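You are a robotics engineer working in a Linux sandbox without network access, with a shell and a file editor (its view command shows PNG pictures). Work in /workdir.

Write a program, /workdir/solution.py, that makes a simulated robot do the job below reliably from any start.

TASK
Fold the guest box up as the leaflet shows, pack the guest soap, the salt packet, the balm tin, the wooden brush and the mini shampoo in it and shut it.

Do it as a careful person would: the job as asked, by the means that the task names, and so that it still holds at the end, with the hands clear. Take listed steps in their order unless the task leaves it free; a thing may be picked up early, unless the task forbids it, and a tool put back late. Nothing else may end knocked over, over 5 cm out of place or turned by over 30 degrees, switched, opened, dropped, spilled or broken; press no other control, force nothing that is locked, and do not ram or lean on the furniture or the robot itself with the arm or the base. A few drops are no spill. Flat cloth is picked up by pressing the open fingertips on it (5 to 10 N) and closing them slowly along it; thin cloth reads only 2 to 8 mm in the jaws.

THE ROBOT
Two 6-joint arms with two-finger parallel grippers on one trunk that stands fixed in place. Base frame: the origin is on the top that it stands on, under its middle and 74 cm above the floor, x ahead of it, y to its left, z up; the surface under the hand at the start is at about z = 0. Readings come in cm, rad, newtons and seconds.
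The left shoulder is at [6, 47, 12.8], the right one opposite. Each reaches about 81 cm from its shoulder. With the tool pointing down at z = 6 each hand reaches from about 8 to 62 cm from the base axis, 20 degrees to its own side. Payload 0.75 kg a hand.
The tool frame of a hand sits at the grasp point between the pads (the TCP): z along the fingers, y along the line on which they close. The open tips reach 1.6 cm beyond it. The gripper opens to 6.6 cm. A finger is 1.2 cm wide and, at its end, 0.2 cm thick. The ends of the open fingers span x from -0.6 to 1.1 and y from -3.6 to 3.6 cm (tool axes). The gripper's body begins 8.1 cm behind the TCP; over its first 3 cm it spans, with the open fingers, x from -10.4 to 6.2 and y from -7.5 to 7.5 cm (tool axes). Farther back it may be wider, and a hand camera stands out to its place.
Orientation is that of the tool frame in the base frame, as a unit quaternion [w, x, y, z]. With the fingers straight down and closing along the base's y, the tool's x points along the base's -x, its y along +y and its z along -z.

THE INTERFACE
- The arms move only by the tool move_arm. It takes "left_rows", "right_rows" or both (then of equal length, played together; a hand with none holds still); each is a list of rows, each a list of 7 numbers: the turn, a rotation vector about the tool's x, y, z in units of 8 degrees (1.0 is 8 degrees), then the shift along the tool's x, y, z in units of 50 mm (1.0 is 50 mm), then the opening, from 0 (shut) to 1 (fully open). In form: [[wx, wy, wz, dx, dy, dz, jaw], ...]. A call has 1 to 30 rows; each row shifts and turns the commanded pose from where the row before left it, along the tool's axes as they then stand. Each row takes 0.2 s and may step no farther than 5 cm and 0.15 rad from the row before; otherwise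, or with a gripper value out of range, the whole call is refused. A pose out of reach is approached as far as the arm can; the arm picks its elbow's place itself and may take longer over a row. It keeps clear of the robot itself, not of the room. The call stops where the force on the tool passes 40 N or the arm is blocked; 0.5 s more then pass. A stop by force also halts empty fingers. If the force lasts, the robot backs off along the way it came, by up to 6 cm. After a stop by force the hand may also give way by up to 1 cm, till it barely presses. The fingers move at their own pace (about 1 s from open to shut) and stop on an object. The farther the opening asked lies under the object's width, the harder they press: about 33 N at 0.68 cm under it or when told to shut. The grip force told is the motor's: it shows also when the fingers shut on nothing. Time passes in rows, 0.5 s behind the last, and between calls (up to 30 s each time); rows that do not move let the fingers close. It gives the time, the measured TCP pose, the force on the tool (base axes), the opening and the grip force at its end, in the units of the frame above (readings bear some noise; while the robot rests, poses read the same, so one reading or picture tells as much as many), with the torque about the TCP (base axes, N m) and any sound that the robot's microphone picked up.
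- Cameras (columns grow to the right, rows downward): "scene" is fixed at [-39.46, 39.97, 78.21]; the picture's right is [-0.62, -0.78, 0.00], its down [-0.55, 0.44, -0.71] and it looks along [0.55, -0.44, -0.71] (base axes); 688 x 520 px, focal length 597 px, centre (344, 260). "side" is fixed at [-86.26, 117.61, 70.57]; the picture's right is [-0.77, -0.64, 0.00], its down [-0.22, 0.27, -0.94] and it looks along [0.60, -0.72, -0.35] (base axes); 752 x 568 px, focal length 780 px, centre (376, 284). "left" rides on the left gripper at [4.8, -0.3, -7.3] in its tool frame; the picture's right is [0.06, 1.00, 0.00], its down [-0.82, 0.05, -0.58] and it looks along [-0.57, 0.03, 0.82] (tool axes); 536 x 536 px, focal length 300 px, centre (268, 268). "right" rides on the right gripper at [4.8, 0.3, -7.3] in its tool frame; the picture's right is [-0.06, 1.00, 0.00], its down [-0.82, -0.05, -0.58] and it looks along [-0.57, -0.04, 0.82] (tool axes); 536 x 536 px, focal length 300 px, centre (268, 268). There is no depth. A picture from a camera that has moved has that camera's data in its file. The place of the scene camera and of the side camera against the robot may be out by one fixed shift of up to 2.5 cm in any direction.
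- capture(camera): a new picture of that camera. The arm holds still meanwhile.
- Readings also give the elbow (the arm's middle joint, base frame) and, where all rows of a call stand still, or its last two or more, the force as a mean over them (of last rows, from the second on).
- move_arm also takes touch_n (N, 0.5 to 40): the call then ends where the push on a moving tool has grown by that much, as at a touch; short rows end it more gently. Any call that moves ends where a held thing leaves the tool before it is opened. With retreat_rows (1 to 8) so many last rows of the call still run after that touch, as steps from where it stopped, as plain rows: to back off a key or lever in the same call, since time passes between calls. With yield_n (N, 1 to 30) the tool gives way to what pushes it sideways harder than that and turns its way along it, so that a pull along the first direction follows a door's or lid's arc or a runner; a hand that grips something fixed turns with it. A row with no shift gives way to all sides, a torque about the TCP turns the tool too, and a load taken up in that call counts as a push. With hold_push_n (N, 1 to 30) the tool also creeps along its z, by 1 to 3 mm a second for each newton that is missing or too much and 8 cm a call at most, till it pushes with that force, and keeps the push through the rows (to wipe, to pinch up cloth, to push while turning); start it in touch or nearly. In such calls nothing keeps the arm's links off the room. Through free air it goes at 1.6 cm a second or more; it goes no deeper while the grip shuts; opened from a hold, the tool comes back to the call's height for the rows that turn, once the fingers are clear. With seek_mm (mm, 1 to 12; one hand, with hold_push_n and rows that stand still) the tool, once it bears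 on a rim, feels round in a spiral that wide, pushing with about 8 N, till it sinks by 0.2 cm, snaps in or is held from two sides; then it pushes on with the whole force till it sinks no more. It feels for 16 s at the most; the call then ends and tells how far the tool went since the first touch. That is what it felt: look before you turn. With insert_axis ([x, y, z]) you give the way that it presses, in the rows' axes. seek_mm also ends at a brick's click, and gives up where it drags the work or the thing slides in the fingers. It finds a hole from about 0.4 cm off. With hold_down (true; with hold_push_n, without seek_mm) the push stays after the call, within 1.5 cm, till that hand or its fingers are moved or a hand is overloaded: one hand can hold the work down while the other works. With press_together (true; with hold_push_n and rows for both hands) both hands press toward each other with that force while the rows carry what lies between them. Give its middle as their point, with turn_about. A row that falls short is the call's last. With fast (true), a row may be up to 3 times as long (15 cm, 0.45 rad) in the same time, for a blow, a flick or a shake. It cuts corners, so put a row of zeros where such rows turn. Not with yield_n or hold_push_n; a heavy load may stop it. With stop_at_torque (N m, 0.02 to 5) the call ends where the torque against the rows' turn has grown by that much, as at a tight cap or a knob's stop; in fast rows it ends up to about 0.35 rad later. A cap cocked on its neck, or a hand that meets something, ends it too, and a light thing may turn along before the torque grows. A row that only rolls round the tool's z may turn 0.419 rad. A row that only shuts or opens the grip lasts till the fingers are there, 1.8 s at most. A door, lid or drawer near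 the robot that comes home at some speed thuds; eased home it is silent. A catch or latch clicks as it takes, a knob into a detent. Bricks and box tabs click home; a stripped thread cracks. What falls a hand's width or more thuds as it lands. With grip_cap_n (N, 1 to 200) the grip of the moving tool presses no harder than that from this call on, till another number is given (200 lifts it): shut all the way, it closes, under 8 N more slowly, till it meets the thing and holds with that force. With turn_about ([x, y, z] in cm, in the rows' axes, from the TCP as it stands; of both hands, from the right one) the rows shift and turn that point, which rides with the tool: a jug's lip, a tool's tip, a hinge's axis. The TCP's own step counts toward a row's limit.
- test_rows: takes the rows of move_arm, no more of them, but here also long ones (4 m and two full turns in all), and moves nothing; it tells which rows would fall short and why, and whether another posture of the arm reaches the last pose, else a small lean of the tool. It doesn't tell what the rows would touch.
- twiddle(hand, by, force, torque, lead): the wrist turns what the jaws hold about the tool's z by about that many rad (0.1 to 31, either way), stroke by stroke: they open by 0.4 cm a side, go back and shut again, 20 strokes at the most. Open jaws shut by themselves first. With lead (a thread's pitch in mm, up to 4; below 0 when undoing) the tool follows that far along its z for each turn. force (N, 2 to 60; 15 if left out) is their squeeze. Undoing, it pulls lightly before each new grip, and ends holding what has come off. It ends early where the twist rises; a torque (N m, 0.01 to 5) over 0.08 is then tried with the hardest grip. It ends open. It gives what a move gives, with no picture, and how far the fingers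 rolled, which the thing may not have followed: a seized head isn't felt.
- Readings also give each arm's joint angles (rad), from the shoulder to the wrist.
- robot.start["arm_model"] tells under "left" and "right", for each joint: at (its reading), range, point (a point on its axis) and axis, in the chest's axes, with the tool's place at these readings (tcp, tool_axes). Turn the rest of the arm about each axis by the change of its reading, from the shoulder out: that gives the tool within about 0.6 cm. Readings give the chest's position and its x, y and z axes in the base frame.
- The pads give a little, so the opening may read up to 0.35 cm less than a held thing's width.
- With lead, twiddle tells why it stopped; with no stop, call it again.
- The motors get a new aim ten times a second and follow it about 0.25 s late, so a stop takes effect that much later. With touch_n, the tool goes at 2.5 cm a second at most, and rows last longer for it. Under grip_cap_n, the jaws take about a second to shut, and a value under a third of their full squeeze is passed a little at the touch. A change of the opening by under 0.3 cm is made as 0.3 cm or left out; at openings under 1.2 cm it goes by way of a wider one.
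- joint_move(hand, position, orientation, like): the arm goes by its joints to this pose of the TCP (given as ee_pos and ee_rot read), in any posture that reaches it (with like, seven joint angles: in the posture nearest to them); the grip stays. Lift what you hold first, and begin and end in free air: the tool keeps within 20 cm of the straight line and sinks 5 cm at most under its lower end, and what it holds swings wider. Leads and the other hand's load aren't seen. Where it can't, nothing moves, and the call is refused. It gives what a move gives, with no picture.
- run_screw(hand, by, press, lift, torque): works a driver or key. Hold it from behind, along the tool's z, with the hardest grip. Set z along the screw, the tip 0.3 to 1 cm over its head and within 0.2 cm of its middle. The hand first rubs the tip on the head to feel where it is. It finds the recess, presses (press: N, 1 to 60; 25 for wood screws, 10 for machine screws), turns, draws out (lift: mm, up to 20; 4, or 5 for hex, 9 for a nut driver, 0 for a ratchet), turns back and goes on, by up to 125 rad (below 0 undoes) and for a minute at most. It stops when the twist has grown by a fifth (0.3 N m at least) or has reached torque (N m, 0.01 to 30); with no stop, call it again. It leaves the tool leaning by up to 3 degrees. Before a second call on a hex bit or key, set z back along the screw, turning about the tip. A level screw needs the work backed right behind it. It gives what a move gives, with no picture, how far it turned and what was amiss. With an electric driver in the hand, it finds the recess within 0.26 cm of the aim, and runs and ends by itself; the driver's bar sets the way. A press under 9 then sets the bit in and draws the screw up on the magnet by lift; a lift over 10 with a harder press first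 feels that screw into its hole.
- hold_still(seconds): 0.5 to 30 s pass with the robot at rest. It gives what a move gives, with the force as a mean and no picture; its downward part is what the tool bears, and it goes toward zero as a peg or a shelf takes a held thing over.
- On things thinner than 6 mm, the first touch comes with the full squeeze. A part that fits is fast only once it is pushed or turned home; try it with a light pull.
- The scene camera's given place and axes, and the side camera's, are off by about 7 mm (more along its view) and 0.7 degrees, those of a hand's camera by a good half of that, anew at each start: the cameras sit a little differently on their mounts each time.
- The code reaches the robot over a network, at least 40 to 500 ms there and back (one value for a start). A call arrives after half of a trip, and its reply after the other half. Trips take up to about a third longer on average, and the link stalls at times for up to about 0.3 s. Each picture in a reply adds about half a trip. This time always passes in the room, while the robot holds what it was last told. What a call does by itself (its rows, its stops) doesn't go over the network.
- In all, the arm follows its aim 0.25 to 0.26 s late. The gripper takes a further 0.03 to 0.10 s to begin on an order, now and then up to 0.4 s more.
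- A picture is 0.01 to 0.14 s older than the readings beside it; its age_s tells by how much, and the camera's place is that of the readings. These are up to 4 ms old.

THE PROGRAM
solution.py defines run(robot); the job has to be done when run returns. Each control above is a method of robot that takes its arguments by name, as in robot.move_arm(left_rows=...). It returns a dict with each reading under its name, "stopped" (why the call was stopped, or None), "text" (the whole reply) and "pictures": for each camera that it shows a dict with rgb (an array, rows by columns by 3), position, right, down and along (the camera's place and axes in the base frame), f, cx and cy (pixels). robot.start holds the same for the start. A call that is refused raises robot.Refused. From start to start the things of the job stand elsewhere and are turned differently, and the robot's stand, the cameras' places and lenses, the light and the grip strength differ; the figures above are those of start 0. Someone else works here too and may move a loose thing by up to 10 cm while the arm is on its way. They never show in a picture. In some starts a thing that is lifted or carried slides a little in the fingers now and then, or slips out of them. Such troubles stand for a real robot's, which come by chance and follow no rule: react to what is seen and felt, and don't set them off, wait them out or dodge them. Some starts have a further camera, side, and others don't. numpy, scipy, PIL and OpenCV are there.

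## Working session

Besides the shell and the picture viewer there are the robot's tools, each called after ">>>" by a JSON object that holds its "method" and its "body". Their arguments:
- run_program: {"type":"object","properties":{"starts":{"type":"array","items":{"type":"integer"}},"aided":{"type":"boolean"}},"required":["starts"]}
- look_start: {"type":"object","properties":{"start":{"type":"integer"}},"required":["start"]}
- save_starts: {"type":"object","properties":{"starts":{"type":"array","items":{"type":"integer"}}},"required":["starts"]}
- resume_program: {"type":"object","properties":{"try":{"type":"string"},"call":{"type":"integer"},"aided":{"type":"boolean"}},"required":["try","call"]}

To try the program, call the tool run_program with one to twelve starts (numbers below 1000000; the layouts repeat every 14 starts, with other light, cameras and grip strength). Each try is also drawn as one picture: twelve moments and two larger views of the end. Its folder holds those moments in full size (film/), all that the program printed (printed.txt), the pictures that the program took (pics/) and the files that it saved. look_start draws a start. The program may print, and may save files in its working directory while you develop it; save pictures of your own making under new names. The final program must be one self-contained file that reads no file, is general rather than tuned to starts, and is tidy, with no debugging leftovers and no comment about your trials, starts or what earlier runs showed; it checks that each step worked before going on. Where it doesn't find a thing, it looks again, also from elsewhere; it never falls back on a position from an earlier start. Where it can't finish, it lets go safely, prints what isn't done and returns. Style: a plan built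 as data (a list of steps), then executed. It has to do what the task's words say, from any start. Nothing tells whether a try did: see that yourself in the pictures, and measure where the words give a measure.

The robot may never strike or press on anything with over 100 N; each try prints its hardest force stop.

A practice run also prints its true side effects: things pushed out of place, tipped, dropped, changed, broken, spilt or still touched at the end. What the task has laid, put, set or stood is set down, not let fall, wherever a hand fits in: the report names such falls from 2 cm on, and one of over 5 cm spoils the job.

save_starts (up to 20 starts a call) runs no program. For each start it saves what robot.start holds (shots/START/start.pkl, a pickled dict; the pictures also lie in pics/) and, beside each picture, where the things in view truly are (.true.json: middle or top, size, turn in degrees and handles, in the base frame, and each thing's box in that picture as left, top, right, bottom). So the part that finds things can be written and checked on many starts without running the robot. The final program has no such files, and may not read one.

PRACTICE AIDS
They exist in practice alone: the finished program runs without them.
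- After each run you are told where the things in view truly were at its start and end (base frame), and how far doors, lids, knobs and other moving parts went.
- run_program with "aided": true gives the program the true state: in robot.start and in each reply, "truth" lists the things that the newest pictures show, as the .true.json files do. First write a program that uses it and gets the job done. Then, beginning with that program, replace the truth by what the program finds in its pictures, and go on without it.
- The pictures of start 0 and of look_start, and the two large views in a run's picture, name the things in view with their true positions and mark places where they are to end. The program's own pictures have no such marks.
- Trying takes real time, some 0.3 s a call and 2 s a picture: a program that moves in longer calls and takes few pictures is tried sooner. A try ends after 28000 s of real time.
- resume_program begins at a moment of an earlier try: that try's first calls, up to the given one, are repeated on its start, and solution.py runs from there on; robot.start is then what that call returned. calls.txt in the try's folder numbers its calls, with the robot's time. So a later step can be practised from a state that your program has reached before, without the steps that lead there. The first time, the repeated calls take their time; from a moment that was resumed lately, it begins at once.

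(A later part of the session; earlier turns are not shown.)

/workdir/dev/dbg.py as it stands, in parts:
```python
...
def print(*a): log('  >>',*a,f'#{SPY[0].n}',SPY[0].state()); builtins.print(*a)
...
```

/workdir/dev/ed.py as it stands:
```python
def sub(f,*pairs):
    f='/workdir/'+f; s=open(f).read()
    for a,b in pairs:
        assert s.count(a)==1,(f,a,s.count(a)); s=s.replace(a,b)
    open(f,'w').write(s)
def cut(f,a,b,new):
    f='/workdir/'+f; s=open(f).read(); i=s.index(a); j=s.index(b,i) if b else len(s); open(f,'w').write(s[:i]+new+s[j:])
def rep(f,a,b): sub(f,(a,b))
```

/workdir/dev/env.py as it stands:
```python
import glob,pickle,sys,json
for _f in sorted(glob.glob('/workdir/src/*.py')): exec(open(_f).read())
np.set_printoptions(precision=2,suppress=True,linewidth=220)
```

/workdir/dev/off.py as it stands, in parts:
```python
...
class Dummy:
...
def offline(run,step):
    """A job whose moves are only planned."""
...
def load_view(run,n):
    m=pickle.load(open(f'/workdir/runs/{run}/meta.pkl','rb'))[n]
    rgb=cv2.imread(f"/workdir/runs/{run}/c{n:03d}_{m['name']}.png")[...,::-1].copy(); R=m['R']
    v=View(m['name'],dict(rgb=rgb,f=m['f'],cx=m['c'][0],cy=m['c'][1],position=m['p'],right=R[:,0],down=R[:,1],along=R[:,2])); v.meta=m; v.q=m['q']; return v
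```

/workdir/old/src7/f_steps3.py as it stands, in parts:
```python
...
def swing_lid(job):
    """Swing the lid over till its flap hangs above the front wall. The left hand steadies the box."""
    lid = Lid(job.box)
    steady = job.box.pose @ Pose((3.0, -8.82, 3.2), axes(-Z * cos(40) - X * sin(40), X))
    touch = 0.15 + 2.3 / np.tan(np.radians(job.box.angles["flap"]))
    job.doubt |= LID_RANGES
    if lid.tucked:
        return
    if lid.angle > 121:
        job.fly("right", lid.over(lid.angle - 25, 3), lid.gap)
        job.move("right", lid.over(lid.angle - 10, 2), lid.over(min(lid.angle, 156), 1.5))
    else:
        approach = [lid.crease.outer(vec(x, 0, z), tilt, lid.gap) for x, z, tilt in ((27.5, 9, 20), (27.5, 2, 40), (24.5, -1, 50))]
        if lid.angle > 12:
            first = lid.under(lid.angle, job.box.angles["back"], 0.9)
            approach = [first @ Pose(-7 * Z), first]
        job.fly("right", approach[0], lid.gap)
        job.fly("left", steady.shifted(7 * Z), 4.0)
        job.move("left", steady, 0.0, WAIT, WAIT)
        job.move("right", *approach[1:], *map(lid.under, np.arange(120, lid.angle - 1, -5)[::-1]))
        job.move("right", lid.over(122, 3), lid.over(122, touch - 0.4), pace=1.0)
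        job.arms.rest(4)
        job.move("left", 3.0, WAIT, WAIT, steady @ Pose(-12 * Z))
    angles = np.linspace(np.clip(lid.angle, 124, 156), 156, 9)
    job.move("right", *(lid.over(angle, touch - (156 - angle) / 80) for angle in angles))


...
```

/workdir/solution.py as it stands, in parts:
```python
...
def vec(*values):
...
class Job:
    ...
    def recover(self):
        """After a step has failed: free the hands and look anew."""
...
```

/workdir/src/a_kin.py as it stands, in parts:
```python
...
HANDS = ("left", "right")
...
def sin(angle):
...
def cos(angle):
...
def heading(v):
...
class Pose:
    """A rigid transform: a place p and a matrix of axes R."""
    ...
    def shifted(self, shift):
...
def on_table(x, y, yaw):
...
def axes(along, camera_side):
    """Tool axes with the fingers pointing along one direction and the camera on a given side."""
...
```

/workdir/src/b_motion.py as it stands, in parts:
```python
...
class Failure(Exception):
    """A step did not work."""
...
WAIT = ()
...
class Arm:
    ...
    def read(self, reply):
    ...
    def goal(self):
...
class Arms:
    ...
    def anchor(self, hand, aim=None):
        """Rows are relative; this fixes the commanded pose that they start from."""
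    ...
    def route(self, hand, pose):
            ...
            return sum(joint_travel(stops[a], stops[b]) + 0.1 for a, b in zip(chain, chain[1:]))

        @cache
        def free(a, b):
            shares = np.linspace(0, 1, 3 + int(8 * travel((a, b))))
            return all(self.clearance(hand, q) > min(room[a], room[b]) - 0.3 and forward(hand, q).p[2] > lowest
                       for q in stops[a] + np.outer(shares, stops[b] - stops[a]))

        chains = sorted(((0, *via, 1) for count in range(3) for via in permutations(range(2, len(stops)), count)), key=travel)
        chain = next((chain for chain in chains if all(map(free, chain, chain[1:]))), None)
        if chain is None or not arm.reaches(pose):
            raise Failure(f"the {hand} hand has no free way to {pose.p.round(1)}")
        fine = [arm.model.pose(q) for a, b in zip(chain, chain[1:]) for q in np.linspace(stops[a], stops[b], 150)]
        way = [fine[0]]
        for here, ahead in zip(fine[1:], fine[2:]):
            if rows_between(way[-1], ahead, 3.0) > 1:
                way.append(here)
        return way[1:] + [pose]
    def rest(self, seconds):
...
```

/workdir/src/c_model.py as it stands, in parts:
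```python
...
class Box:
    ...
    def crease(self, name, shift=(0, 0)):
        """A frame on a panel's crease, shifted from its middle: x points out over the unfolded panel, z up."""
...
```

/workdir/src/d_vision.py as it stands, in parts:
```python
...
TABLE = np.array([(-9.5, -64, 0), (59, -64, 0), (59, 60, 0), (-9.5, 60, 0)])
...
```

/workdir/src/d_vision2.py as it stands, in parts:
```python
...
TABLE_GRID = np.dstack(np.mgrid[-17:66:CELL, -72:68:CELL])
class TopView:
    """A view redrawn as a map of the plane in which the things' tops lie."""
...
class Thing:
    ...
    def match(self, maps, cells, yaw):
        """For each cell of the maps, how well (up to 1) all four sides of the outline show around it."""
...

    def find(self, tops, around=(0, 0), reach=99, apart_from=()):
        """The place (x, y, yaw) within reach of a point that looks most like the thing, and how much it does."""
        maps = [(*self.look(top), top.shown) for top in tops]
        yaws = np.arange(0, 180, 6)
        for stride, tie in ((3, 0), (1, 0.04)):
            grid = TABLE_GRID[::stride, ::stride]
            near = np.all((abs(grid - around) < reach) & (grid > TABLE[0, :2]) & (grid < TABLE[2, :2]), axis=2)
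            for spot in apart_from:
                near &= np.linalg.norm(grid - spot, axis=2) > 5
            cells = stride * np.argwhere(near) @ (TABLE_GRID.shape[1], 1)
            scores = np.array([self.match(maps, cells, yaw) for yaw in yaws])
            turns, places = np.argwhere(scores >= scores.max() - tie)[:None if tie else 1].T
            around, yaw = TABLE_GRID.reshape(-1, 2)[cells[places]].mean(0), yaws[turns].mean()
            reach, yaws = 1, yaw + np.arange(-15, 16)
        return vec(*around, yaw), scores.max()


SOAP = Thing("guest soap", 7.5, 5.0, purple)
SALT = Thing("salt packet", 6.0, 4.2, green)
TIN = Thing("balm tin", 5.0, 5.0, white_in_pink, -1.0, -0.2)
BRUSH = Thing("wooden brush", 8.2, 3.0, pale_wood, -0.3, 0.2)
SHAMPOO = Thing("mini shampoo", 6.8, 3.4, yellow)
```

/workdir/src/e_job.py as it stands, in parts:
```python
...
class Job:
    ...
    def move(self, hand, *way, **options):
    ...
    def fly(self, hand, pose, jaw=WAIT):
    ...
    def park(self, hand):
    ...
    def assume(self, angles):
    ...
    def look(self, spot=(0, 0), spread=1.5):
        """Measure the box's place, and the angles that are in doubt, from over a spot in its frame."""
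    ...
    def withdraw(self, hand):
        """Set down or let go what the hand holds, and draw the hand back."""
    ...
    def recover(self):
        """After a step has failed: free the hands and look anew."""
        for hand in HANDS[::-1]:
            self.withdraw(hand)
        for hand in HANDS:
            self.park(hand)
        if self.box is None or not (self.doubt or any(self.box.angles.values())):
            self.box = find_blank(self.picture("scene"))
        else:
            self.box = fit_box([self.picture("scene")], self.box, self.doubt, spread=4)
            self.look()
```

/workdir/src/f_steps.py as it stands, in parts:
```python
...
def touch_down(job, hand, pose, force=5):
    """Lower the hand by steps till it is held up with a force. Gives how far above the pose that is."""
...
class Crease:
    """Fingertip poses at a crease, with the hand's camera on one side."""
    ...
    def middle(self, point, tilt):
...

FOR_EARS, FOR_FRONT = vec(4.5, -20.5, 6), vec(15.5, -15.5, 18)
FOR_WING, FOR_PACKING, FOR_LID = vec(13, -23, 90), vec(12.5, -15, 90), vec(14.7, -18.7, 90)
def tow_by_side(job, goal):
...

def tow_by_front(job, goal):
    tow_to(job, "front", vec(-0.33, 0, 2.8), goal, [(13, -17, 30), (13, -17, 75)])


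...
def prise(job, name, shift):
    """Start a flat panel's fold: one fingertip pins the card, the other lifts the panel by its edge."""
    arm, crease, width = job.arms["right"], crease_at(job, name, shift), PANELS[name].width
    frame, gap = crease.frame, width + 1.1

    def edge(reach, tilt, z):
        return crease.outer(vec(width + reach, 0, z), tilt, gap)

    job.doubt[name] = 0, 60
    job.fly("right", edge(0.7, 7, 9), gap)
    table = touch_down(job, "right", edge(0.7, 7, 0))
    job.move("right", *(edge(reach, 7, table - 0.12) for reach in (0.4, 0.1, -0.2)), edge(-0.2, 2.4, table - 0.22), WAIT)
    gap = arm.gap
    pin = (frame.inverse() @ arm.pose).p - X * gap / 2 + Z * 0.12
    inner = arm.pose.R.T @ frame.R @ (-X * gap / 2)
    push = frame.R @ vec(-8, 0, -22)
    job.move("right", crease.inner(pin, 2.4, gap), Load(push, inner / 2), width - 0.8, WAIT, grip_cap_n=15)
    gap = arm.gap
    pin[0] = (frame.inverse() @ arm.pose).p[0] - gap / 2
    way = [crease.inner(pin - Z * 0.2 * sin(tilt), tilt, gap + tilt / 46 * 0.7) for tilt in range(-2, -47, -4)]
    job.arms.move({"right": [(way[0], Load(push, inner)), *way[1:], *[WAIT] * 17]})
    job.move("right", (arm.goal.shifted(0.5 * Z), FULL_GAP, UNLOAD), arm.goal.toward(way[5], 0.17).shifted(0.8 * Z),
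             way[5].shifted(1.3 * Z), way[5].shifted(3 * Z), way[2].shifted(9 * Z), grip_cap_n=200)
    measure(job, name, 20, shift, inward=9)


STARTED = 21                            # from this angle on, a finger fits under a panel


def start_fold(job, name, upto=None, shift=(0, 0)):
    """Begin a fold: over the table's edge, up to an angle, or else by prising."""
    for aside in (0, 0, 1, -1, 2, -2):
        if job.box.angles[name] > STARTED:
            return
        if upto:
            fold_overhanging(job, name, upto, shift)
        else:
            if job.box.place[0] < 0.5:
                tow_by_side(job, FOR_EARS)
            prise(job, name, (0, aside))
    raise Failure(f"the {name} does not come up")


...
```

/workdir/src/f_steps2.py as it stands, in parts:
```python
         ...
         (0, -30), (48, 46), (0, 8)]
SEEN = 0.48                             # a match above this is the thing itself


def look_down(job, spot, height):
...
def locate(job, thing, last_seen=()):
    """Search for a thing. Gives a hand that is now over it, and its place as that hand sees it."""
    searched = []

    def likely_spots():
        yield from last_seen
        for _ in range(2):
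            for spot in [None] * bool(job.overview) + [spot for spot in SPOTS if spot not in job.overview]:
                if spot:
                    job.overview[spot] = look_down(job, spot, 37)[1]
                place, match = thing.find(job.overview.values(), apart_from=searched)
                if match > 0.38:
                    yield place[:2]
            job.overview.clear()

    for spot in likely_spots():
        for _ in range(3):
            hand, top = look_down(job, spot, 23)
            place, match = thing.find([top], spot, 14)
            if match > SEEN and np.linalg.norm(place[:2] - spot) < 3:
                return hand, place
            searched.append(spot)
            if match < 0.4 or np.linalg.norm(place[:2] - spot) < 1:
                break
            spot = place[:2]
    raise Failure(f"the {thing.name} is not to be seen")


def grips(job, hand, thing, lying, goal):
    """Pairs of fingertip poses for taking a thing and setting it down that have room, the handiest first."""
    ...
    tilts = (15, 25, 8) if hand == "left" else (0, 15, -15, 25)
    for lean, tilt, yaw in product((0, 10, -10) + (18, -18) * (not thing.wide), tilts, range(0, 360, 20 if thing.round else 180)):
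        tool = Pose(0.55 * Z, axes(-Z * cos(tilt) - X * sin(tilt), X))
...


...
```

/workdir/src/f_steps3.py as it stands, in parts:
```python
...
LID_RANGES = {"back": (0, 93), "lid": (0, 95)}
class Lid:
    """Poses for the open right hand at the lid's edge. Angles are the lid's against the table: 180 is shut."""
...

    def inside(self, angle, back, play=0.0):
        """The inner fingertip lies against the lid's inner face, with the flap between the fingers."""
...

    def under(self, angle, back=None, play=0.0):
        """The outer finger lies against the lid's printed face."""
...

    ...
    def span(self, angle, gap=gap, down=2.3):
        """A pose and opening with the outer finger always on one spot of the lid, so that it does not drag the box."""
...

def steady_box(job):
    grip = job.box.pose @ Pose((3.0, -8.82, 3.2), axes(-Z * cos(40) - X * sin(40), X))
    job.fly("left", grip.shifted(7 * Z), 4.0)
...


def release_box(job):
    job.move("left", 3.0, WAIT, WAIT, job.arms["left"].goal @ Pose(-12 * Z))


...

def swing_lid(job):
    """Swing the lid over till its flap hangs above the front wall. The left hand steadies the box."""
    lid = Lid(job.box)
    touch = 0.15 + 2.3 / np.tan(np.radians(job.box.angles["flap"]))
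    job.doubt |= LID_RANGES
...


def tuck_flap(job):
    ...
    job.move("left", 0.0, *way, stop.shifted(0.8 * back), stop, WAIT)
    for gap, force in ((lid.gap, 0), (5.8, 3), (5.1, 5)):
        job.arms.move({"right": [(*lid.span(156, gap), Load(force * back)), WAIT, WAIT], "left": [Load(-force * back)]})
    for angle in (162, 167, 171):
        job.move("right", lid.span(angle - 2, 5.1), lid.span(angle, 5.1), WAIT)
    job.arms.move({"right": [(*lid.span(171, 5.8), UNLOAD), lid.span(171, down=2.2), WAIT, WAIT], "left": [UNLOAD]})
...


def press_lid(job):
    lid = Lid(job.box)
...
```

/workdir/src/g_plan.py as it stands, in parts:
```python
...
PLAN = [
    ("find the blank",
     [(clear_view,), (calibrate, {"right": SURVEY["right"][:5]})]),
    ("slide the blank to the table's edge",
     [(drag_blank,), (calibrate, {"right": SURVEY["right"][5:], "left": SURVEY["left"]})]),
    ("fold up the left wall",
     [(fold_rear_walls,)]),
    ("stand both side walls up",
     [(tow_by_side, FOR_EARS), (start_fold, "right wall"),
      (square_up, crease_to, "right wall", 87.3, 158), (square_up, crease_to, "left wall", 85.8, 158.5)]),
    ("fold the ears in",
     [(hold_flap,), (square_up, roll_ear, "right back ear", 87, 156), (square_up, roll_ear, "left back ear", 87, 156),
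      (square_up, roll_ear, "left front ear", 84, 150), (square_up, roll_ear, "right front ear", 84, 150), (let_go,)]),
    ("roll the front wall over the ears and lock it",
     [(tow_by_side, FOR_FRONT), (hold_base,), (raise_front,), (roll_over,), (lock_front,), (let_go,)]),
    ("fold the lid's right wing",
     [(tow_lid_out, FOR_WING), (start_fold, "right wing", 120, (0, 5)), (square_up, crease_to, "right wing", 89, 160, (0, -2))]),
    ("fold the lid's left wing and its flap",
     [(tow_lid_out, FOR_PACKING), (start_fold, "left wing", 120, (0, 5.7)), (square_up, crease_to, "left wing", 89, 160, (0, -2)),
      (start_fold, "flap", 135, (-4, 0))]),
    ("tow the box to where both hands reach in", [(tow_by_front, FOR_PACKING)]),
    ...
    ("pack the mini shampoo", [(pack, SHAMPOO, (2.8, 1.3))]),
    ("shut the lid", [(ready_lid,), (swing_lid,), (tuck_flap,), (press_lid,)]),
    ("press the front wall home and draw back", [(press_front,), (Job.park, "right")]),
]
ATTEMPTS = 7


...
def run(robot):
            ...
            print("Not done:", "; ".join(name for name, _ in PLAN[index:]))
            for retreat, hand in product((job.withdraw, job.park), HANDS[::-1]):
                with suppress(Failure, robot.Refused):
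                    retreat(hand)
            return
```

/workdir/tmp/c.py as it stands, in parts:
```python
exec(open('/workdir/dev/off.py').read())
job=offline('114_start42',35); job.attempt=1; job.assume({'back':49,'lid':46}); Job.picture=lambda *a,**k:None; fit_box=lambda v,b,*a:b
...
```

```bash
cd /workdir; echo ==68; sed -n '/^4 /,/>>/p' runs/128_start68/log.txt | cut -c1-200 | head -14; for r in 46 74; do echo == $r; sed -n '/^35 /,/^38 /p' runs/128_start$r/log.txt | grep -v " l at" | cut -c1-150; done
```

```text
==68
4 #73 fold_rear_ d -0.09 -0.17 -0.10  | -3.0 -19.9 6.1 LS=78
5 #79 tow_by_sid d -0.18 -0.11 -0.29  | 4.7 -20.4 6.1 
   !! #88 ['stopped in row 9 (right hand): the force on the tool passed its limit at 40 N (the readings are from after the stop); the commanded pose is now the measured one']
  #88 r at 15.3 -19.0 1.7 err 0.0 0.0 0.0 F -0 0 0 gap 6.42 0 | 3.9 -20.5 5.2 RS=10
    prise #92 d -0.15 -0.03 0.19  | 3.8 -20.4 5.0 
    prise #106 d -0.19 0.00 0.02 RS-7 | 0.9 -20.0 3.3 RS=29
6 #106 start_fold right wall d -0.19 0.00 0.02 RS-7 | 0.9 -20.0 3.3 
7 #122 square_up right wall d -0.14 -0.17 -0.32 RBE+15 RFE+15 | -2.8 -19.9 -0.2 RBE=-15 RFE=-15 RS=89
8 #130 square_up left wall d 0.02 -0.05 0.37 LBE+11 LFE+11 RBE+15 RFE+15 | -2.5 -19.8 1.5 LBE=-11 LFE=-11 LS=87
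9 #137 hold_flap d 0.02 -0.06 0.36 LBE+11 LFE+11 | -2.5 -19.8 1.5 
  >> fold the ears in: the right hand has no free way to [ 7.2 -6.7  9.5] #137 | -2.5 -19.8 1.5 
== 46
35 #389 swing_lid d -0.09 0.14 -0.88 IW-3 L-62 LF-3 | 14.8 -18.4 89.0 
  #391 r at -0.8 -5.2 11.2 err 0.2 0.1 0.5 F -1 2 -0 gap 6.6 0 | 14.8 -18.4 88.8 LF=78
  #392 r at -0.7 -4.8 11.2 err 0.3 0.1 0.7 F -3 1 1 gap 5.83 0 | 14.9 -18.4 88.7 LF=91
  #393 r at -0.7 -4.4 11.2 err 0.3 0.2 0.8 F -3 -1 -0 gap 5.16 2 | 15.2 -18.4 89.1 LF=116
  #394 r at -0.7 -4.8 9.8 err 0.3 0.2 0.8 F -1 -1 1 gap 5.18 1 | 15.2 -18.4 89.1 L=68 LF=119
  #395 r at -0.7 -5.1 8.5 err 0.3 0.1 0.7 F -2 -1 1 gap 5.16 1 | 15.2 -18.4 89.1 L=74 LF=121
  #396 r at -0.7 -5.3 7.5 err 0.3 0.1 0.8 F -2 -0 1 gap 5.16 1 | 15.2 -18.4 89.1 L=75 LF=117
  #397 r at -0.8 -6.1 7.2 err 0.2 0.0 0.3 F 3 -1 0 gap 6.5 1 | 15.2 -18.5 89.1 L=78 LF=97
  #398 r at -0.8 -6.3 7.2 err 0.2 -0.0 0.4 F 2 -1 1 gap 6.48 0 | 15.2 -18.5 89.1 L=81
36 #399 tuck_flap d -0.00 0.55 -0.88 IW-3 L-81 LF-17 | 15.2 -18.5 89.0 
  #400 r at -0.8 -6.4 6.7 err 0.2 -0.1 0.3 F 4 -1 1 gap 6.48 0 | 15.2 -18.5 89.0 L=84 LF=95
  #401 r at -0.6 -6.5 6.0 err 0.4 -0.1 0.5 F 1 0 2 gap 6.48 0 | 15.2 -18.5 89.3 L=88 LF=92
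  #402 r at -0.7 -6.4 5.7 err 0.3 -0.1 0.4 F 1 -1 2 gap 6.46 0 | 15.2 -18.5 89.3 L=90
  #404 r at -0.7 -6.4 17.7 err 0.3 -0.0 0.3 F -0 0 -2 gap 6.48 0 | 15.2 -18.5 89.1 LF=90 RBE=90
  #406 r at 0.7 -0.4 16.5 err 0.2 -0.1 0.4 F -3 2 -0 gap 6.48 0 | 15.2 -18.5 89.0 
37 #408 press_lid d -0.06 -0.08 -0.02 IW-3 | 15.2 -18.5 89.0 
38 #421 press_fron d -0.02 -0.12 0.03 IW-3 L+4 LF-3 | 15.2 -18.5 89.0 L=87
== 74
35 #367 swing_lid d -0.03 0.10 0.03 IW-4 L-65 LF-3 RW-3 | 14.8 -18.9 89.0 
  #369 r at -1.0 -5.1 10.6 err -0.0 0.2 -0.1 F -2 1 -2 gap 6.59 0 | 14.8 -18.9 89.4 
  #370 r at -1.1 -4.8 10.7 err -0.1 0.1 0.1 F -3 -0 0 gap 5.81 1 | 14.8 -18.9 89.4 LF=92
  #371 r at -1.1 -4.3 10.5 err -0.1 0.2 0.1 F -3 -1 2 gap 5.14 1 | 14.8 -18.9 89.4 LF=114
  #372 r at -1.0 -4.7 9.0 err -0.0 0.2 0.1 F -2 1 1 gap 5.14 1 | 14.8 -18.9 89.4 L=72 LF=117
  #373 r at -1.0 -5.0 7.9 err -0.0 0.2 0.1 F -3 -0 2 gap 5.14 1 | 14.9 -18.9 89.4 L=75 LF=115
  #374 r at -1.0 -5.1 6.8 err 0.0 0.2 0.1 F -2 -1 0 gap 5.14 1 | 14.9 -18.9 89.4 L=79
  #375 r at -1.1 -6.0 6.6 err -0.1 0.1 -0.2 F 3 -0 0 gap 6.51 1 | 15.2 -19.0 89.1 L=81 LF=96
  #376 r at -1.1 -6.3 6.6 err -0.1 0.0 -0.2 F 3 -1 -0 gap 6.51 0 | 15.2 -19.0 89.1 L=84
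36 #377 tuck_flap d 0.04 0.53 -0.22 IW-4 L-84 LF-15 | 15.2 -19.0 89.3 
  #378 r at -1.1 -6.3 6.1 err -0.1 0.0 -0.3 F 2 -1 0 gap 6.51 1 | 15.2 -19.0 89.3 L=87 LF=92
  #379 r at -0.9 -6.4 5.5 err 0.1 -0.0 0.0 F -0 0 6 gap 6.51 0 | 15.2 -19.0 89.3 L=90 LF=90
  #380 r at -1.0 -6.5 5.3 err 0.0 -0.1 -0.0 F 2 -1 8 gap 6.51 1 | 15.2 -19.0 89.3 
  #382 r at -1.0 -6.2 17.0 err 0.0 0.2 -0.3 F 0 -0 -2 gap 6.51 0 | 15.2 -19.0 88.8 LF=88
  #384 r at 0.5 -0.3 15.9 err -0.0 -0.0 -0.2 F -3 1 -1 gap 6.51 0 | 15.2 -19.0 88.7 BW=88
37 #386 press_lid d 0.02 0.09 0.18 IW-4 RW-3 | 15.2 -19.0 88.7 
38 #397 press_fron d -0.09 0.21 -0.11 RW-3 | 15.3 -18.9 89.0 IW=89 WT=90
```

```bash
cd /workdir && echo ==69; sed -n '/^35 /,$p' runs/128_start69/log.txt | grep -v " l at" | cut -c1-250 | sed -n 7,17p; echo ==77; sed -n '/^31 /,/^33 /p' runs/128_start77/log.txt | cut -c1-130; echo ==75; grep -E "^3[4-7] |>>|recovered|!!" runs/128_start75/log.txt | cut -c1-150 | head -20; echo == 72; grep -E -B1 -A2 "!!" runs/128_start72/log.txt | cut -c1-150 | head -12; grep -h nudge runs/128*/log.txt
```

```text
==69
  #380 r at -0.7 -5.4 6.9 err 0.3 -0.0 0.2 F -3 -0 1 gap 5.16 0 | 15.1 -18.4 89.4 L=79
   !! #382 ['right hand out of reach, approached as far as the arm can: row 14 (row 14: the arm would meet the other arm; short by 1.1 cm and 0.07 rad)']
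  #382 r at -0.9 -2.0 15.3 err 0.0 0.0 0.0 F 3 -1 -1 gap 6.48 0 | 15.6 -18.5 88.8 L=51 LF=79
  >> shut the lid: the right arm was stopped #382 | 15.6 -18.5 88.8 
  #383 r at -0.9 -1.9 15.6 err -0.0 0.1 0.3 F 1 0 -2 gap 6.48 0 | 15.8 -18.5 88.9 
  #384 r at -0.9 -1.9 15.6 err -0.0 0.1 0.4 F 2 -1 -1 gap 6.48 0 | 15.8 -18.5 88.9 
   REFUSED joint_move it found no way there; nothing moved
  >> shut the lid: it found no way there; nothing moved #384 | 15.8 -18.5 88.9 
  #385 r at -1.0 -1.9 15.7 err -0.0 0.1 0.4 F 1 -0 -1 gap 6.48 0 | 15.8 -18.5 88.9 
  #386 r at -1.0 -1.8 15.7 err -0.0 0.1 0.4 F 2 1 -1 gap 6.48 0 | 15.8 -18.5 88.8 
   REFUSED joint_move it found no way there; nothing moved
==77
31 #330 pack balm tin d -0.10 0.16 1.50 IW-3 | 13.4 -15.2 87.1 
    locate #340 left 1.2 25.3 86.8 true 0.2 -0.2 -2
    carry #345 z -0.26 0.00 -0.97 n1 true 40.2 12.5 -4
  >> pack the wooden brush: the wooden brush is not to be seen #391 | 13.4 -15.2 87.0 
   recovered #403 d -0.02 0.02 0.03 IW-3 | 13.4 -15.2 87.1 
    locate #433 left 1.2 25.3 86.3 true 0.1 -0.2 -1
    carry #438 z -0.26 0.00 -0.97 n1 true 39.7 13.7 -2
  >> pack the wooden brush: the wooden brush is not to be seen #468 | 13.4 -15.2 87.0 
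   recovered #480 d 0.00 0.02 0.10 IW-3 | 13.4 -15.2 87.1 
    locate #510 left 1.2 25.3 83.2 true 0.2 -0.1 2
    carry #515 z -0.26 0.00 -0.97 n1 true 39.7 13.6 -2
  >> pack the wooden brush: the wooden brush is not to be seen #545 | 13.4 -15.2 87.0 
   recovered #557 d -0.02 0.06 0.03 IW-3 | 13.4 -15.2 87.1 
  >> pack the wooden brush: the wooden brush is not to be seen #613 | 13.4 -15.2 87.0 
   recovered #625 d -0.03 0.04 -0.01 IW-3 | 13.4 -15.2 87.1 
    locate #629 left 1.2 25.3 85.5 true 0.1 -0.2 -1
    carry #634 z -0.26 0.00 -0.97 n1 true 39.7 13.7 -2
    locate #636 left 1.2 25.3 86.2 true 0.1 -0.2 -1
    carry #646 z -0.26 0.00 -0.97 n1 true 1.1 5.5 -1
    locate #649 right 7.4 -13.7 85.7 true 0.1 -0.1 0
32 #649 pack wooden brush d -0.01 0.03 0.12 IW-3 | 13.4 -15.2 87.0 
    locate #651 left 15.1 29.0 83.3 true 0.9 -0.3 -0
    carry #662 z -0.26 0.00 -0.97 n1 true 3.6 1.2 -0
    locate #665 right 11.8 -11.9 90.2 true 0.7 -0.1 -3
33 #665 pack mini shampoo d -0.01 0.04 0.15 IW-3 | 13.4 -15.2 86.9 
==75
   !! #184 ['stopped in row 14 (right hand): the force on the tool passed its limit at 49 N (the readings are from after the stop); the commanded pose
  >> roll the front wall over the ears and lock it: the right arm was stopped #184 | 14.9 -15.6 18.8 
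   recovered #196 d 0.05 -0.08 0.28 FW+5 | 14.9 -15.6 18.8 
   !! #226 ['heard: click, click']
34 #388 ready_lid d -0.05 -0.01 0.09 IW-4 RBE+3 | 14.2 -19.0 88.5 
35 #397 swing_lid d 0.02 -0.28 -0.44 IW-5 L-65 | 13.9 -19.1 89.0 
  >> shut the lid: INJECTED hooked #404 | 14.4 -19.1 89.1 
   recovered #416 d -0.05 0.03 -0.13 IW-5 L-42 | 15.1 -19.2 87.9 
   !! #424 ['stopped in row 2 (right hand): the force on the tool passed its limit at 48 N (the readings are from after the stop); the commanded pose 
  >> shut the lid: the right arm was stopped #424 | 14.0 -19.1 89.9 
   recovered #435 d 0.03 0.01 -0.35 L-41 | 14.3 -19.1 89.9 
34 #448 ready_lid d 0.08 0.03 0.42 BW-5 IW-3 | 14.3 -19.0 89.9 
   !! #453 ['stopped in row 3 (right hand): the force on the tool passed its limit at 56 N (the readings are from after the stop); the commanded pose 
  >> shut the lid: the right arm was stopped #453 | 15.9 -18.8 91.4 
   recovered #465 d 0.00 -0.00 0.13 IW-4 | 15.7 -18.8 94.8 
34 #471 ready_lid d -0.12 0.01 0.29 IW-5 | 14.2 -19.2 89.5 
   !! #476 ['stopped in row 5 (right hand): the force on the tool passed its limit at 52 N (the readings are from after the stop); the commanded pose 
  >> shut the lid: the right arm was stopped #476 | 15.1 -19.1 90.1 
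   recovered #488 d -0.06 0.00 0.12 IW-6 | 14.4 -19.2 89.7 
   !! #493 ['stopped in row 4 (right hand): the force on the tool passed its limit at 47 N (the readings are from after the stop); the commanded pose 
== 72
    prise #96 d -0.10 -0.06 0.34 RS-7 | 2.6 -20.3 5.2 RS=28
   !! #106 ['stopped in row 2 (right hand): the force on the tool passed its limit at 44 N (the readings are from after the stop); the commanded pose 
  #106 r at 12.9 -18.7 2.6 err 0.0 0.0 0.0 F 0 0 0 gap 5.49 0 | 2.7 -20.2 5.0 tilt 1 RS=48
  >> stand both side walls up: the right arm was stopped #106 | 2.7 -20.2 5.0 tilt 1 
--
17 #220 raise_fron d 0.04 0.07 -0.30  | 15.2 -15.4 18.4 
   !! #225 ['stopped in row 12 (right hand): the held thing left the tool; the commanded pose is now the measured one']
18 #230 roll_over d -0.05 0.02 -0.62 FW-48 IW-98 | 15.2 -15.3 18.7 FW=90 IW=104 WT=75
   !! #236 ['heard: click, click']
19 #245 lock_front d 0.00 0.21 0.17  | 15.3 -15.3 18.6 IW=91 LS=89 WT=88
20 #248 let_go d -0.01 0.21 0.27  | 15.3 -15.3 18.5 
    nudge #388 true 5.2 31.7 23
    nudge #378 true 4.3 31.3 23
```

```bash
cd /workdir && cat > tmp/e.py <<'E'
exec(open('/workdir/dev/off.py').read())
run='128_start77'; M=pickle.load(open(f'runs/{run}/meta.pkl','rb'))
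for n,m in M.items():
    if 330<n<640 and m['name']=='left' and np.linalg.norm(m['p'][:2]-(1.2,25.3))<8:
        v=load_view(run,n); p,s=BRUSH.find([TopView(v)],(1.2,25.3),4); print(n,m['p'],'top',round(heading(-m['R'][:,1])),p,round(s,2))
E
python3 tmp/e.py; R=runs/128_start77; python3 dev/mont.py tmp/m.png 4 0.7 $R/c340_left.png $R/c345_left.png $R/c347_left.png $R/c636_left.png
```

```text
338 [ 2.2  22.13 36.58] top 40 [ 1.1 25.2 86. ] 0.72
340 [ 1.34 25.51 22.68] top 60 [ 1.2  25.25 86.75] 0.66
345 [ 1.34 31.73 12.2 ] top 91 [  3.97  27.62 174.  ] 0.22
347 [ 1.16 25.31 22.71] top 140 [ 1.3  25.35 84.  ] 0.53
375 [ 2.24 22.12 36.56] top 60 [ 1.09 25.13 85.36] 0.7
415 [ 1.99 22.03 36.59] top 160 [ 1.2  25.22 84.4 ] 0.67
433 [ 1.22 25.32 22.39] top 100 [ 1.15 25.33 86.33] 0.66
438 [ 1.35 31.86 12.29] top 91 [  4.    27.65 174.5 ] 0.28
440 [ 1.15 25.38 22.5 ] top 140 [ 1.27 25.2  86.29] 0.41
452 [ 2.26 21.96 36.62] top 60 [ 1.1  25.15 86.5 ] 0.64
492 [ 2.02 22.12 36.44] top 160 [ 1.2 25.3 85. ] 0.62
510 [ 1.37 25.32 22.49] top 100 [ 1.23 25.28 83.17] 0.59
515 [ 1.85 31.73 12.13] top 87 [ 1.35 25.71 82.6 ] 0.19
517 [ 1.24 25.46 22.66] top 120 [ 1.25 25.4  87.  ] 0.62
529 [ 2.27 21.98 36.62] top 60 [ 1.1  25.13 83.75] 0.66
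569 [ 1.93 22.11 36.54] top 160 [ 1.3  25.25 84.5 ] 0.48
597 [ 2.25 22.15 36.56] top 60 [ 1.09 25.22 85.2 ] 0.69
629 [ 1.13 25.4  22.58] top 140 [ 1.22 25.33 85.53] 0.64
634 [ 1.52 31.81 12.19] top 90 [  4.    27.65 174.5 ] 0.25
636 [ 1.36 25.51 22.64] top 120 [ 1.23 25.34 86.15] 0.63
```

View /workdir/tmp/m.png

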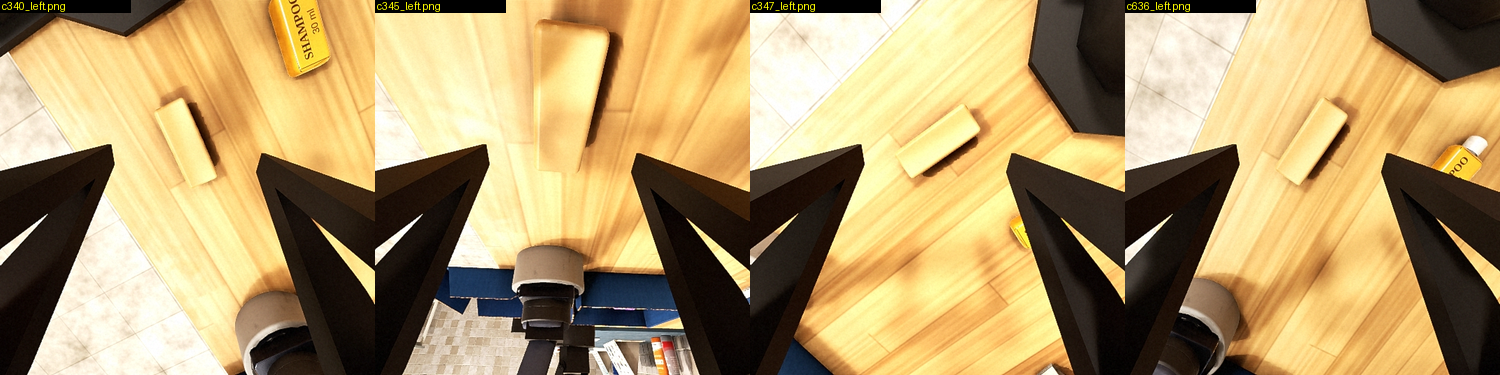

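```bash
cd /workdir && python3 - <<'E'
exec(open('dev/ed.py').read())
s=open('src/d_vision2.py').read()
a=s.index('    def find(self'); b=s.index('SOAP = Thing')
s=s[:a]+'''    def find(self, tops, around=(0, 0), reach=99, apart_from=()):
        """The place (x, y, yaw) within reach of a point that looks most like the thing, and how much it does."""
        maps = [(*self.look(top), top.shown) for top in tops]

        def scan(middle, span, stride, yaws):
            grid = TABLE_GRID[::stride, ::stride]
            near = np.all((abs(grid - middle) < span) & (grid > TABLE[0, :2]) & (grid < TABLE[2, :2]), axis=2)
            for spot in apart_from:
                near &= np.linalg.norm(grid - spot, axis=2) > 5
            cells = stride * np.argwhere(near) @ (TABLE_GRID.shape[1], 1)
            return (np.vstack([np.c_[grid[near], np.full(len(cells), yaw)] for yaw in yaws]),
                    np.concatenate([self.match(maps, cells, yaw) for yaw in yaws]))

        def refine(guess):
            close, fits = scan(guess[:2], 1, 1, guess[2] + np.arange(-15, 16))
            return close[fits >= fits.max() - 0.04].mean(0), fits.max()

        places, scores = scan(around, reach, 2 if reach < 20 else 3, range(0, 180, 6))
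        peaks = []
        for _ in range(5):
            peaks.append(places[scores.argmax()])
            scores[np.linalg.norm(places[:, :2] - peaks[-1][:2], axis=1) < 2] = -1
        return max(map(refine, peaks), key=lambda found: found[1])


'''+s[b:]
open('src/d_vision2.py','w').write(s)

rep('src/f_steps2.py','''            job.overview.clear()
''','''            job.overview.clear()
            searched.clear()
''')
rep('src/f_steps2.py','''                return hand, place
            searched.append(spot)
''','''                return hand, place
            if match <= SEEN and any(np.array_equal(spot, known) for known in last_seen):
                unmoved, faint = thing.find([top], spot, 0.5)
                if faint > STILL_SEEN and np.linalg.norm(unmoved[:2] - spot) < 0.5:
                    return hand, unmoved
            searched.append(spot)
''')
rep('src/f_steps2.py','''is the thing itself
''','''is the thing itself
STILL_SEEN = 0.35                       # and this is enough at the very spot where it is known to have been
''')

s=open('src/f_steps3.py').read()
a=s.index('    def inside('); b=s.index('    def under(')
s=s[:a]+s[b:]
a=s.index('def steady_box'); b=s.index('def swing_lid')
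s=s[:a]+'''def tow_for_lid(job):
    if Lid(job.box).angle < 110:
        tow_by_front(job, FOR_LID)


'''+s[b:]
s=s.replace('''    touch = 0.15 +''','''    steady = job.box.pose @ Pose((3.0, -8.82, 3.2), axes(-Z * cos(40) - X * sin(40), X))
    touch = 0.15 +''').replace('''        steady_box(job)
''','''        job.fly("left", steady.shifted(7 * Z), 4.0)
        job.move("left", steady, 0.0, WAIT, WAIT)
''').replace('''        release_box(job)
''','''        job.move("left", 3.0, WAIT, WAIT, steady @ Pose(-12 * Z))
''')
s=s.replace('((lid.gap, 0), (5.8, 3), (5.1, 5))','((lid.gap, 0), (5.8, 3), (5.2, 5))').replace('lid.span(angle - 2, 5.1), lid.span(angle, 5.1)','lid.span(angle - 2, 5.2), lid.span(angle, 5.2)')
a=s.index('def press_lid')
s=s[:a]+'''def expect_lid_at(job, least):
    job.assume({"back": 90, "lid": 90, "flap": 88})
    job.doubt = {"lid": LID_RANGES["lid"]}
    job.look()
    if Lid(job.box).angle < least:
        job.doubt |= LID_RANGES
        raise Failure("the lid does not stay down")


def lower_lid(job):
    lid = Lid(job.box)
    for angle, down in ((177, 0.0), (181, -0.4), (182, -0.6)):
        job.move("right", lid.span(angle - 1, down=down + 0.2), lid.span(angle, down=down), WAIT)
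    job.arms.rest(10)
    job.move("right", job.arms["right"].goal.shifted(12 * Z))
    job.park("left")
    expect_lid_at(job, 169)


def press_lid(job):
    """Press on the lid near its edge till the flap is all the way in."""
    top = Crease(job.box.crease("front"), -1).middle((-3.6, 0, 5.2), 0) @ on_table(0, 0, -35)
    job.doubt["lid"] = LID_RANGES["lid"]
    job.fly("right", top.shifted(6 * Z), 0.0)
    touch_down(job, "right", top, 14)
    job.arms.rest(12)
    job.move("right", top.shifted(6 * Z))


'''
open('src/f_steps3.py','w').write(s)
s=open('src/g_plan.py').read()
a=s.index('    ("shut the lid"'); b=s.index(']\nATTEMPTS')
s=s[:a]+'''    ("shut the lid",
     [(tow_for_lid,), (swing_lid,), (tuck_flap,), (lower_lid,), (press_lid,), (press_front,), (press_lid,),
      (expect_lid_at, 175), (Job.park, "right")]),
'''+s[b:]
open('src/g_plan.py','w').write(s)
rep('src/g_plan.py','''    ("stand both side walls up",
     [(tow_by_side, FOR_EARS), (start_fold, "right wall"),
      (square_up, crease_to, "right wall", 87.3, 158), (square_up, crease_to, "left wall", 85.8, 158.5)]),
    ("fold the ears in",
     [(hold_flap,), (square_up, roll_ear, "right back ear", 87, 156), (square_up, roll_ear, "left back ear", 87, 156),
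''','''    ("stand both side walls up",
     [(tow_by_side, FOR_EARS), (start_fold, "right wall"),
      (square_up, crease_to, "right wall", 87.3, 158), (square_up, crease_to, "left wall", 85.8, 158.5)]),
    ("fold the ears in",
     [(tow_back, FOR_EARS), (hold_flap,),
      (square_up, roll_ear, "right back ear", 87, 156), (square_up, roll_ear, "left back ear", 87, 156),
''')
rep('src/f_steps.py','''def tow_by_front(job, goal):''','''def tow_back(job, goal):
    """Tow the box back by a side wall if the work has pushed it well away from its place."""
    if np.linalg.norm((job.box.place - goal) / (1, 1, 4)) > 3.5:
        tow_by_side(job, goal)


def tow_by_front(job, goal):''')
rep('src/f_steps.py','''            if job.box.place[0] < 0.5:
                tow_by_side(job, FOR_EARS)
''','''            tow_back(job, FOR_EARS)
''')
rep('src/e_job.py','''grip_cap_n=200)
        self.arms.anchor(hand)
''','''grip_cap_n=200)
        with suppress(self.arms.robot.Refused):
            self.arms.anchor(hand)

    def free_hands(self):
        """Draw both hands back and park them. Either may be in the other's way at first."""
        for retreat, hand in product((self.withdraw, self.park, self.park), HANDS[::-1]):
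            with suppress(Failure, self.arms.robot.Refused):
                retreat(hand)
''')
rep('src/e_job.py','''        for hand in HANDS[::-1]:
            self.withdraw(hand)
        for hand in HANDS:
            self.park(hand)
''','''        self.free_hands()
        for hand in HANDS:
            self.park(hand)
            self.arms.anchor(hand)
''')
rep('src/g_plan.py','''            for retreat, hand in product((job.withdraw, job.park), HANDS[::-1]):
                with suppress(Failure, robot.Refused):
                    retreat(hand)
''','''            job.free_hands()
''')
E
for d in runs/126_* runs/128_*; do echo -n "$(grep -E '^8 ' $d/log.txt | tail -1| sed -E 's/.*\| ([-0-9.]+ [-0-9.]+ [-0-9.]+).*/\1/'); "; done; echo
cat > tmp/e.py <<'E'
exec(open('/workdir/dev/off.py').read())
import glob,sys
for d in (sorted(glob.glob('runs/128_*'))+sorted(glob.glob('runs/114_*')))[int(sys.argv[1])::2]:
  run=d[5:]; M=pickle.load(open(f'runs/{run}/meta.pkl','rb')); out=[]; t=time.time(); c=0
  for n,m in M.items():
    if n<290 or m['name']=='scene' or not 20<m['p'][2]<31 or not m['box'] or m['box'][1]['flap']<40 or m['box'][1]['lid']>5: continue
    top=None
    for th in (SOAP,SALT,TIN,BRUSH,SHAMPOO):
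      T=m['all'].get(th.name)
      if not T: continue
      true=(on_table(*m['G'])@T['centre'])[:2]; near=np.linalg.norm(m['p'][:2]-true)<2.5
      if not near and not (th is BRUSH and n%3==0 and np.linalg.norm(m['p'][:2]-true)>22): continue
      top=top or TopView(load_view(run,n)); p,s=th.find([top],m['p'][:2],14); e=np.linalg.norm(p[:2]-true); c+=1
      if near and (th is BRUSH or e>0.9 or s<0.6): out.append(f'{th.name.split()[1][:3]}{s:.2f}'+(f'!e{e:.1f}' if e>0.9 else ''))
      if not near and s>0.3: out.append(f'(fp{s:.2f})')
  print(run,' '.join(out),f'{(time.time()-t)/max(c,1):.1f}s',flush=True)
E
export OMP_NUM_THREADS=1; (timeout 240 python3 tmp/e.py 0 & timeout 240 python3 tmp/e.py 1; wait)
```

```text
2.6 -19.6 6.3; 1.3 -19.9 2.7; 3.6 -19.8 6.7; 1.4 -19.9 3.7; 1.6 -19.5 3.1; 1.7 -20.3 7.2; -0.3 -19.5 3.8; 1.1 -20.3 4.1; 2.3 -19.7 5.0; -1.2 -19.4 0.9; -0.9 -19.2 3.8; 0.5 -19.8 1.2; -2.5 -19.8 1.5; 0.8 -20.6 4.0; -0.8 -19.5 0.9; 2.9 -19.7 4.4; 0.2 -20.2 1.5; 0.5 -20.5 4.1; -0.2 -19.9 5.8; -0.1 -20.4 3.5; -1.0 -20.0 2.9; 
128_start68  0.0s
128_start70 bru0.91 bru0.91 1.2s
128_start46 (fp0.32) bru0.72 bru0.91 (fp0.34) sha0.59 1.1s
128_start69 bru0.75 bru0.75 bru0.91 1.1s
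128_start73 (fp0.34) (fp0.38) bru0.82 bru0.81 bru0.91 (fp0.32) 1.1s
128_start72 (fp0.31) bru0.86 bru0.73 bru0.91 sha0.89!e1.2 sha0.91!e1.0 1.1s
128_start75 (fp0.30) bru0.91 bru0.91 1.1s
128_start74 (fp0.41) bru0.71 bru0.91 1.1s
128_start86 bru0.87 bru0.67 bru0.70 bru0.91 sha0.91!e1.1 sha0.68!e0.9 sha0.77!e0.9 1.1s
114_start33 (fp0.31) bru0.90 bru0.91 1.1s
128_start77 bru0.66 bru0.53 (fp0.31) bru0.66 bru0.41 bru0.59 bru0.62 bru0.64 bru0.63 bru0.91 sha0.91!e0.9 1.1s
114_start37 (fp0.38) bru0.72 bru0.70 bru0.91 1.3s
114_start41 bru0.66 bru0.66 bru0.68 bru0.91 1.1s
114_start30 bru0.85 (fp0.37) bru0.76 bru0.75 bru0.76 bru0.75 bru0.75 bru0.76 bru0.76 (fp0.37) bru0.76 bru0.75 bru0.76 bru0.75 bru0.76 bru0.76 bru0.76 (fp0.37) bru0.77 bru0.91 sha0.91!e1.3 sha0.91!e0.9 1.1s
114_start43 (fp0.34) (fp0.32) bru0.85 bru0.91 sha0.53 1.1s
114_start35 (fp0.31) bru0.55 bru0.91 sha0.91!e1.0 1.1s
114_start50 bru0.80 bru0.91 1.1s
114_start53  0.0s
114_start40 (fp0.34) bru0.79 (fp0.32) bru0.60 bru0.91 1.1s
114_start42 (fp0.30) bru0.91 bru0.91 1.1s
114_start46 (fp0.32) (fp0.44) bru0.72 bru0.91 1.1s
114_start52 (fp0.30) bru0.87 bru0.91 sha0.56 1.2s
```

```bash
cd /workdir && python3 - <<'E'
exec(open('dev/ed.py').read())
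rep('src/f_steps.py','FOR_EARS, FOR_FRONT = vec(4.5, -20.5, 6), vec(15.5, -15.5, 18)','# Places (x, y, yaw) for the box at which the arms have room for each piece of the work.\nFOR_WALLS, FOR_EARS, FOR_FRONT = vec(4.5, -20.5, 6), vec(2.5, -20, 4), vec(15.5, -15.5, 18)')
rep('src/f_steps.py','tow_back(job, FOR_EARS)','tow_back(job, FOR_WALLS)')
rep('src/f_steps.py','(1, 1, 4)) > 3.5','(1, 1, 4)) > 3.2')
rep('src/g_plan.py','(tow_by_side, FOR_EARS)','(tow_by_side, FOR_WALLS)')
E
cat > tmp/c.py <<'E'
exec(open('/workdir/dev/off.py').read())
SHOW=0
Job.picture=lambda *a,**k:None; fit_box=lambda v,b,*a,**k:b
_td=touch_down
touch_down=lambda job,h,top,f=5:(job.move(h,top.shifted(1.5*Z),top.shifted(-1.3*Z)),0)[1]
Dummy.Refused=KeyError
for run in ('128_start46','128_start74','114_start40','128_start77'):
  job=offline(run,34); job.attempt=0; print(run)
  for f,*a in PLAN[-1][1]: f(job,*a)
  job.recover()
job=offline('128_start68',9); job.attempt=0; print(68)
for f,*a in PLAN[4][1]+PLAN[5][1][:2]: f(job,*a); print(f.__name__,job.box.place)
E
python3 tmp/c.py 2>&1 | cut -c1-100; cat src/*.py > solution.py && python3 -m py_compile solution.py; awk 'length>125 {print FILENAME": "FNR}' src/*.py; sed -n '/^def locate/,/^def grips/p' src/f_steps2.py; rm -rf old/src8; cp -r src old/src8
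```

```text
128_start46
   left 29 to [  4.1 -19.7   4.2] clear 0.1 joint margin 0.36
   left 9 to [10.7 -1.7 10. ] clear 0.1 joint margin 0.36
Traceback (most recent call last):
  File "/workdir/tmp/c.py", line 10, in <module>
    job.recover()
    ~~~~~~~~~~~^^
  File "<string>", line 105, in _rec
  File "<string>", line 67, in compare
AttributeError: 'Dummy' object has no attribute 'angles'
src/b_motion.py: 204
src/f_steps2.py: 54
src/g_plan.py: 21
src/g_plan.py: 23
def locate(job, thing, last_seen=()):
    """Search for a thing. Gives a hand that is now over it, and its place as that hand sees it."""
    searched = []

    def likely_spots():
        yield from last_seen
        for _ in range(2):
            for spot in [None] * bool(job.overview) + [spot for spot in SPOTS if spot not in job.overview]:
                if spot:
                    job.overview[spot] = look_down(job, spot, 37)[1]
                place, match = thing.find(job.overview.values(), apart_from=searched)
                if match > 0.38:
                    yield place[:2]
            job.overview.clear()
            searched.clear()

    for spot in likely_spots():
        for _ in range(3):
            hand, top = look_down(job, spot, 23)
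            place, match = thing.find([top], spot, 14)
            if match > SEEN and np.linalg.norm(place[:2] - spot) < 3:
                return hand, place
            if match <= SEEN and any(np.array_equal(spot, known) for known in last_seen):
                unmoved, faint = thing.find([top], spot, 0.5)
                if faint > STILL_SEEN and np.linalg.norm(unmoved[:2] - spot) < 0.5:
                    return hand, unmoved
            searched.append(spot)
            if match < 0.4 or np.linalg.norm(place[:2] - spot) < 1:
                break
            spot = place[:2]
    raise Failure(f"the {thing.name} is not to be seen")


def grips(job, hand, thing, lying, goal):
```

```bash
cd /workdir && sed -i 's/  job.recover()/  _recover(job)/' tmp/c.py && python3 - <<'E'
exec(open('dev/ed.py').read())
rep('src/g_plan.py','(0, 5)), (square_up, crease_to, "right wing"','(0, 5)),\n      (square_up, crease_to, "right wing"')
rep('src/g_plan.py','(0, 5.7)), (square_up, crease_to, "left wing", 89, 160, (0, -2)),\n      (start_fold','(0, 5.7)),\n      (square_up, crease_to, "left wing", 89, 160, (0, -2)), (start_fold')
rep('src/b_motion.py','''        chains = sorted(((0, *via, 1) for count in range(3) for via in permutations(range(2, len(stops)), count)), key=travel)
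        chain = next((chain for chain in chains if''','''        chains = [(0, *via, 1) for count in range(3) for via in permutations(range(2, len(stops)), count)]
        chain = next((chain for chain in sorted(chains, key=travel) if''')
rep('src/f_steps2.py','''    for lean, tilt, yaw in product((0, 10, -10) + (18, -18) * (not thing.wide), tilts,''','''    leans = (0, 10, -10) if thing.wide else (0, 10, -10, 18, -18)
    for lean, tilt, yaw in product(leans, tilts,''')
E
python3 tmp/c.py 2>&1 | cut -c1-100 | grep -v "left 29\|left 9"; cat src/*.py > solution.py && python3 -m py_compile solution.py; rm -rf old/src8; cp -r src old/src8
```

```text
128_start46
128_start74
114_start40
128_start77
68
tow_back [  2.5 -20.    4. ]
hold_flap [  2.5 -20.    4. ]
square_up [  2.5 -20.    4. ]
   right 25 to [ -6.07 -15.29   3.5 ] clear -0.0 joint margin 0.42
   right 16 to [ -4.02 -11.74   9.5 ] clear 0.3 joint margin 0.76
   right 8 to [ -6.87 -13.28  16.06] clear 0.3 joint margin 0.72
square_up [  2.5 -20.    4. ]
square_up [  2.5 -20.    4. ]
square_up [  2.5 -20.    4. ]
let_go [  2.5 -20.    4. ]
tow_by_side [ 15.5 -15.5  18. ]
hold_base [ 15.5 -15.5  18. ]
```

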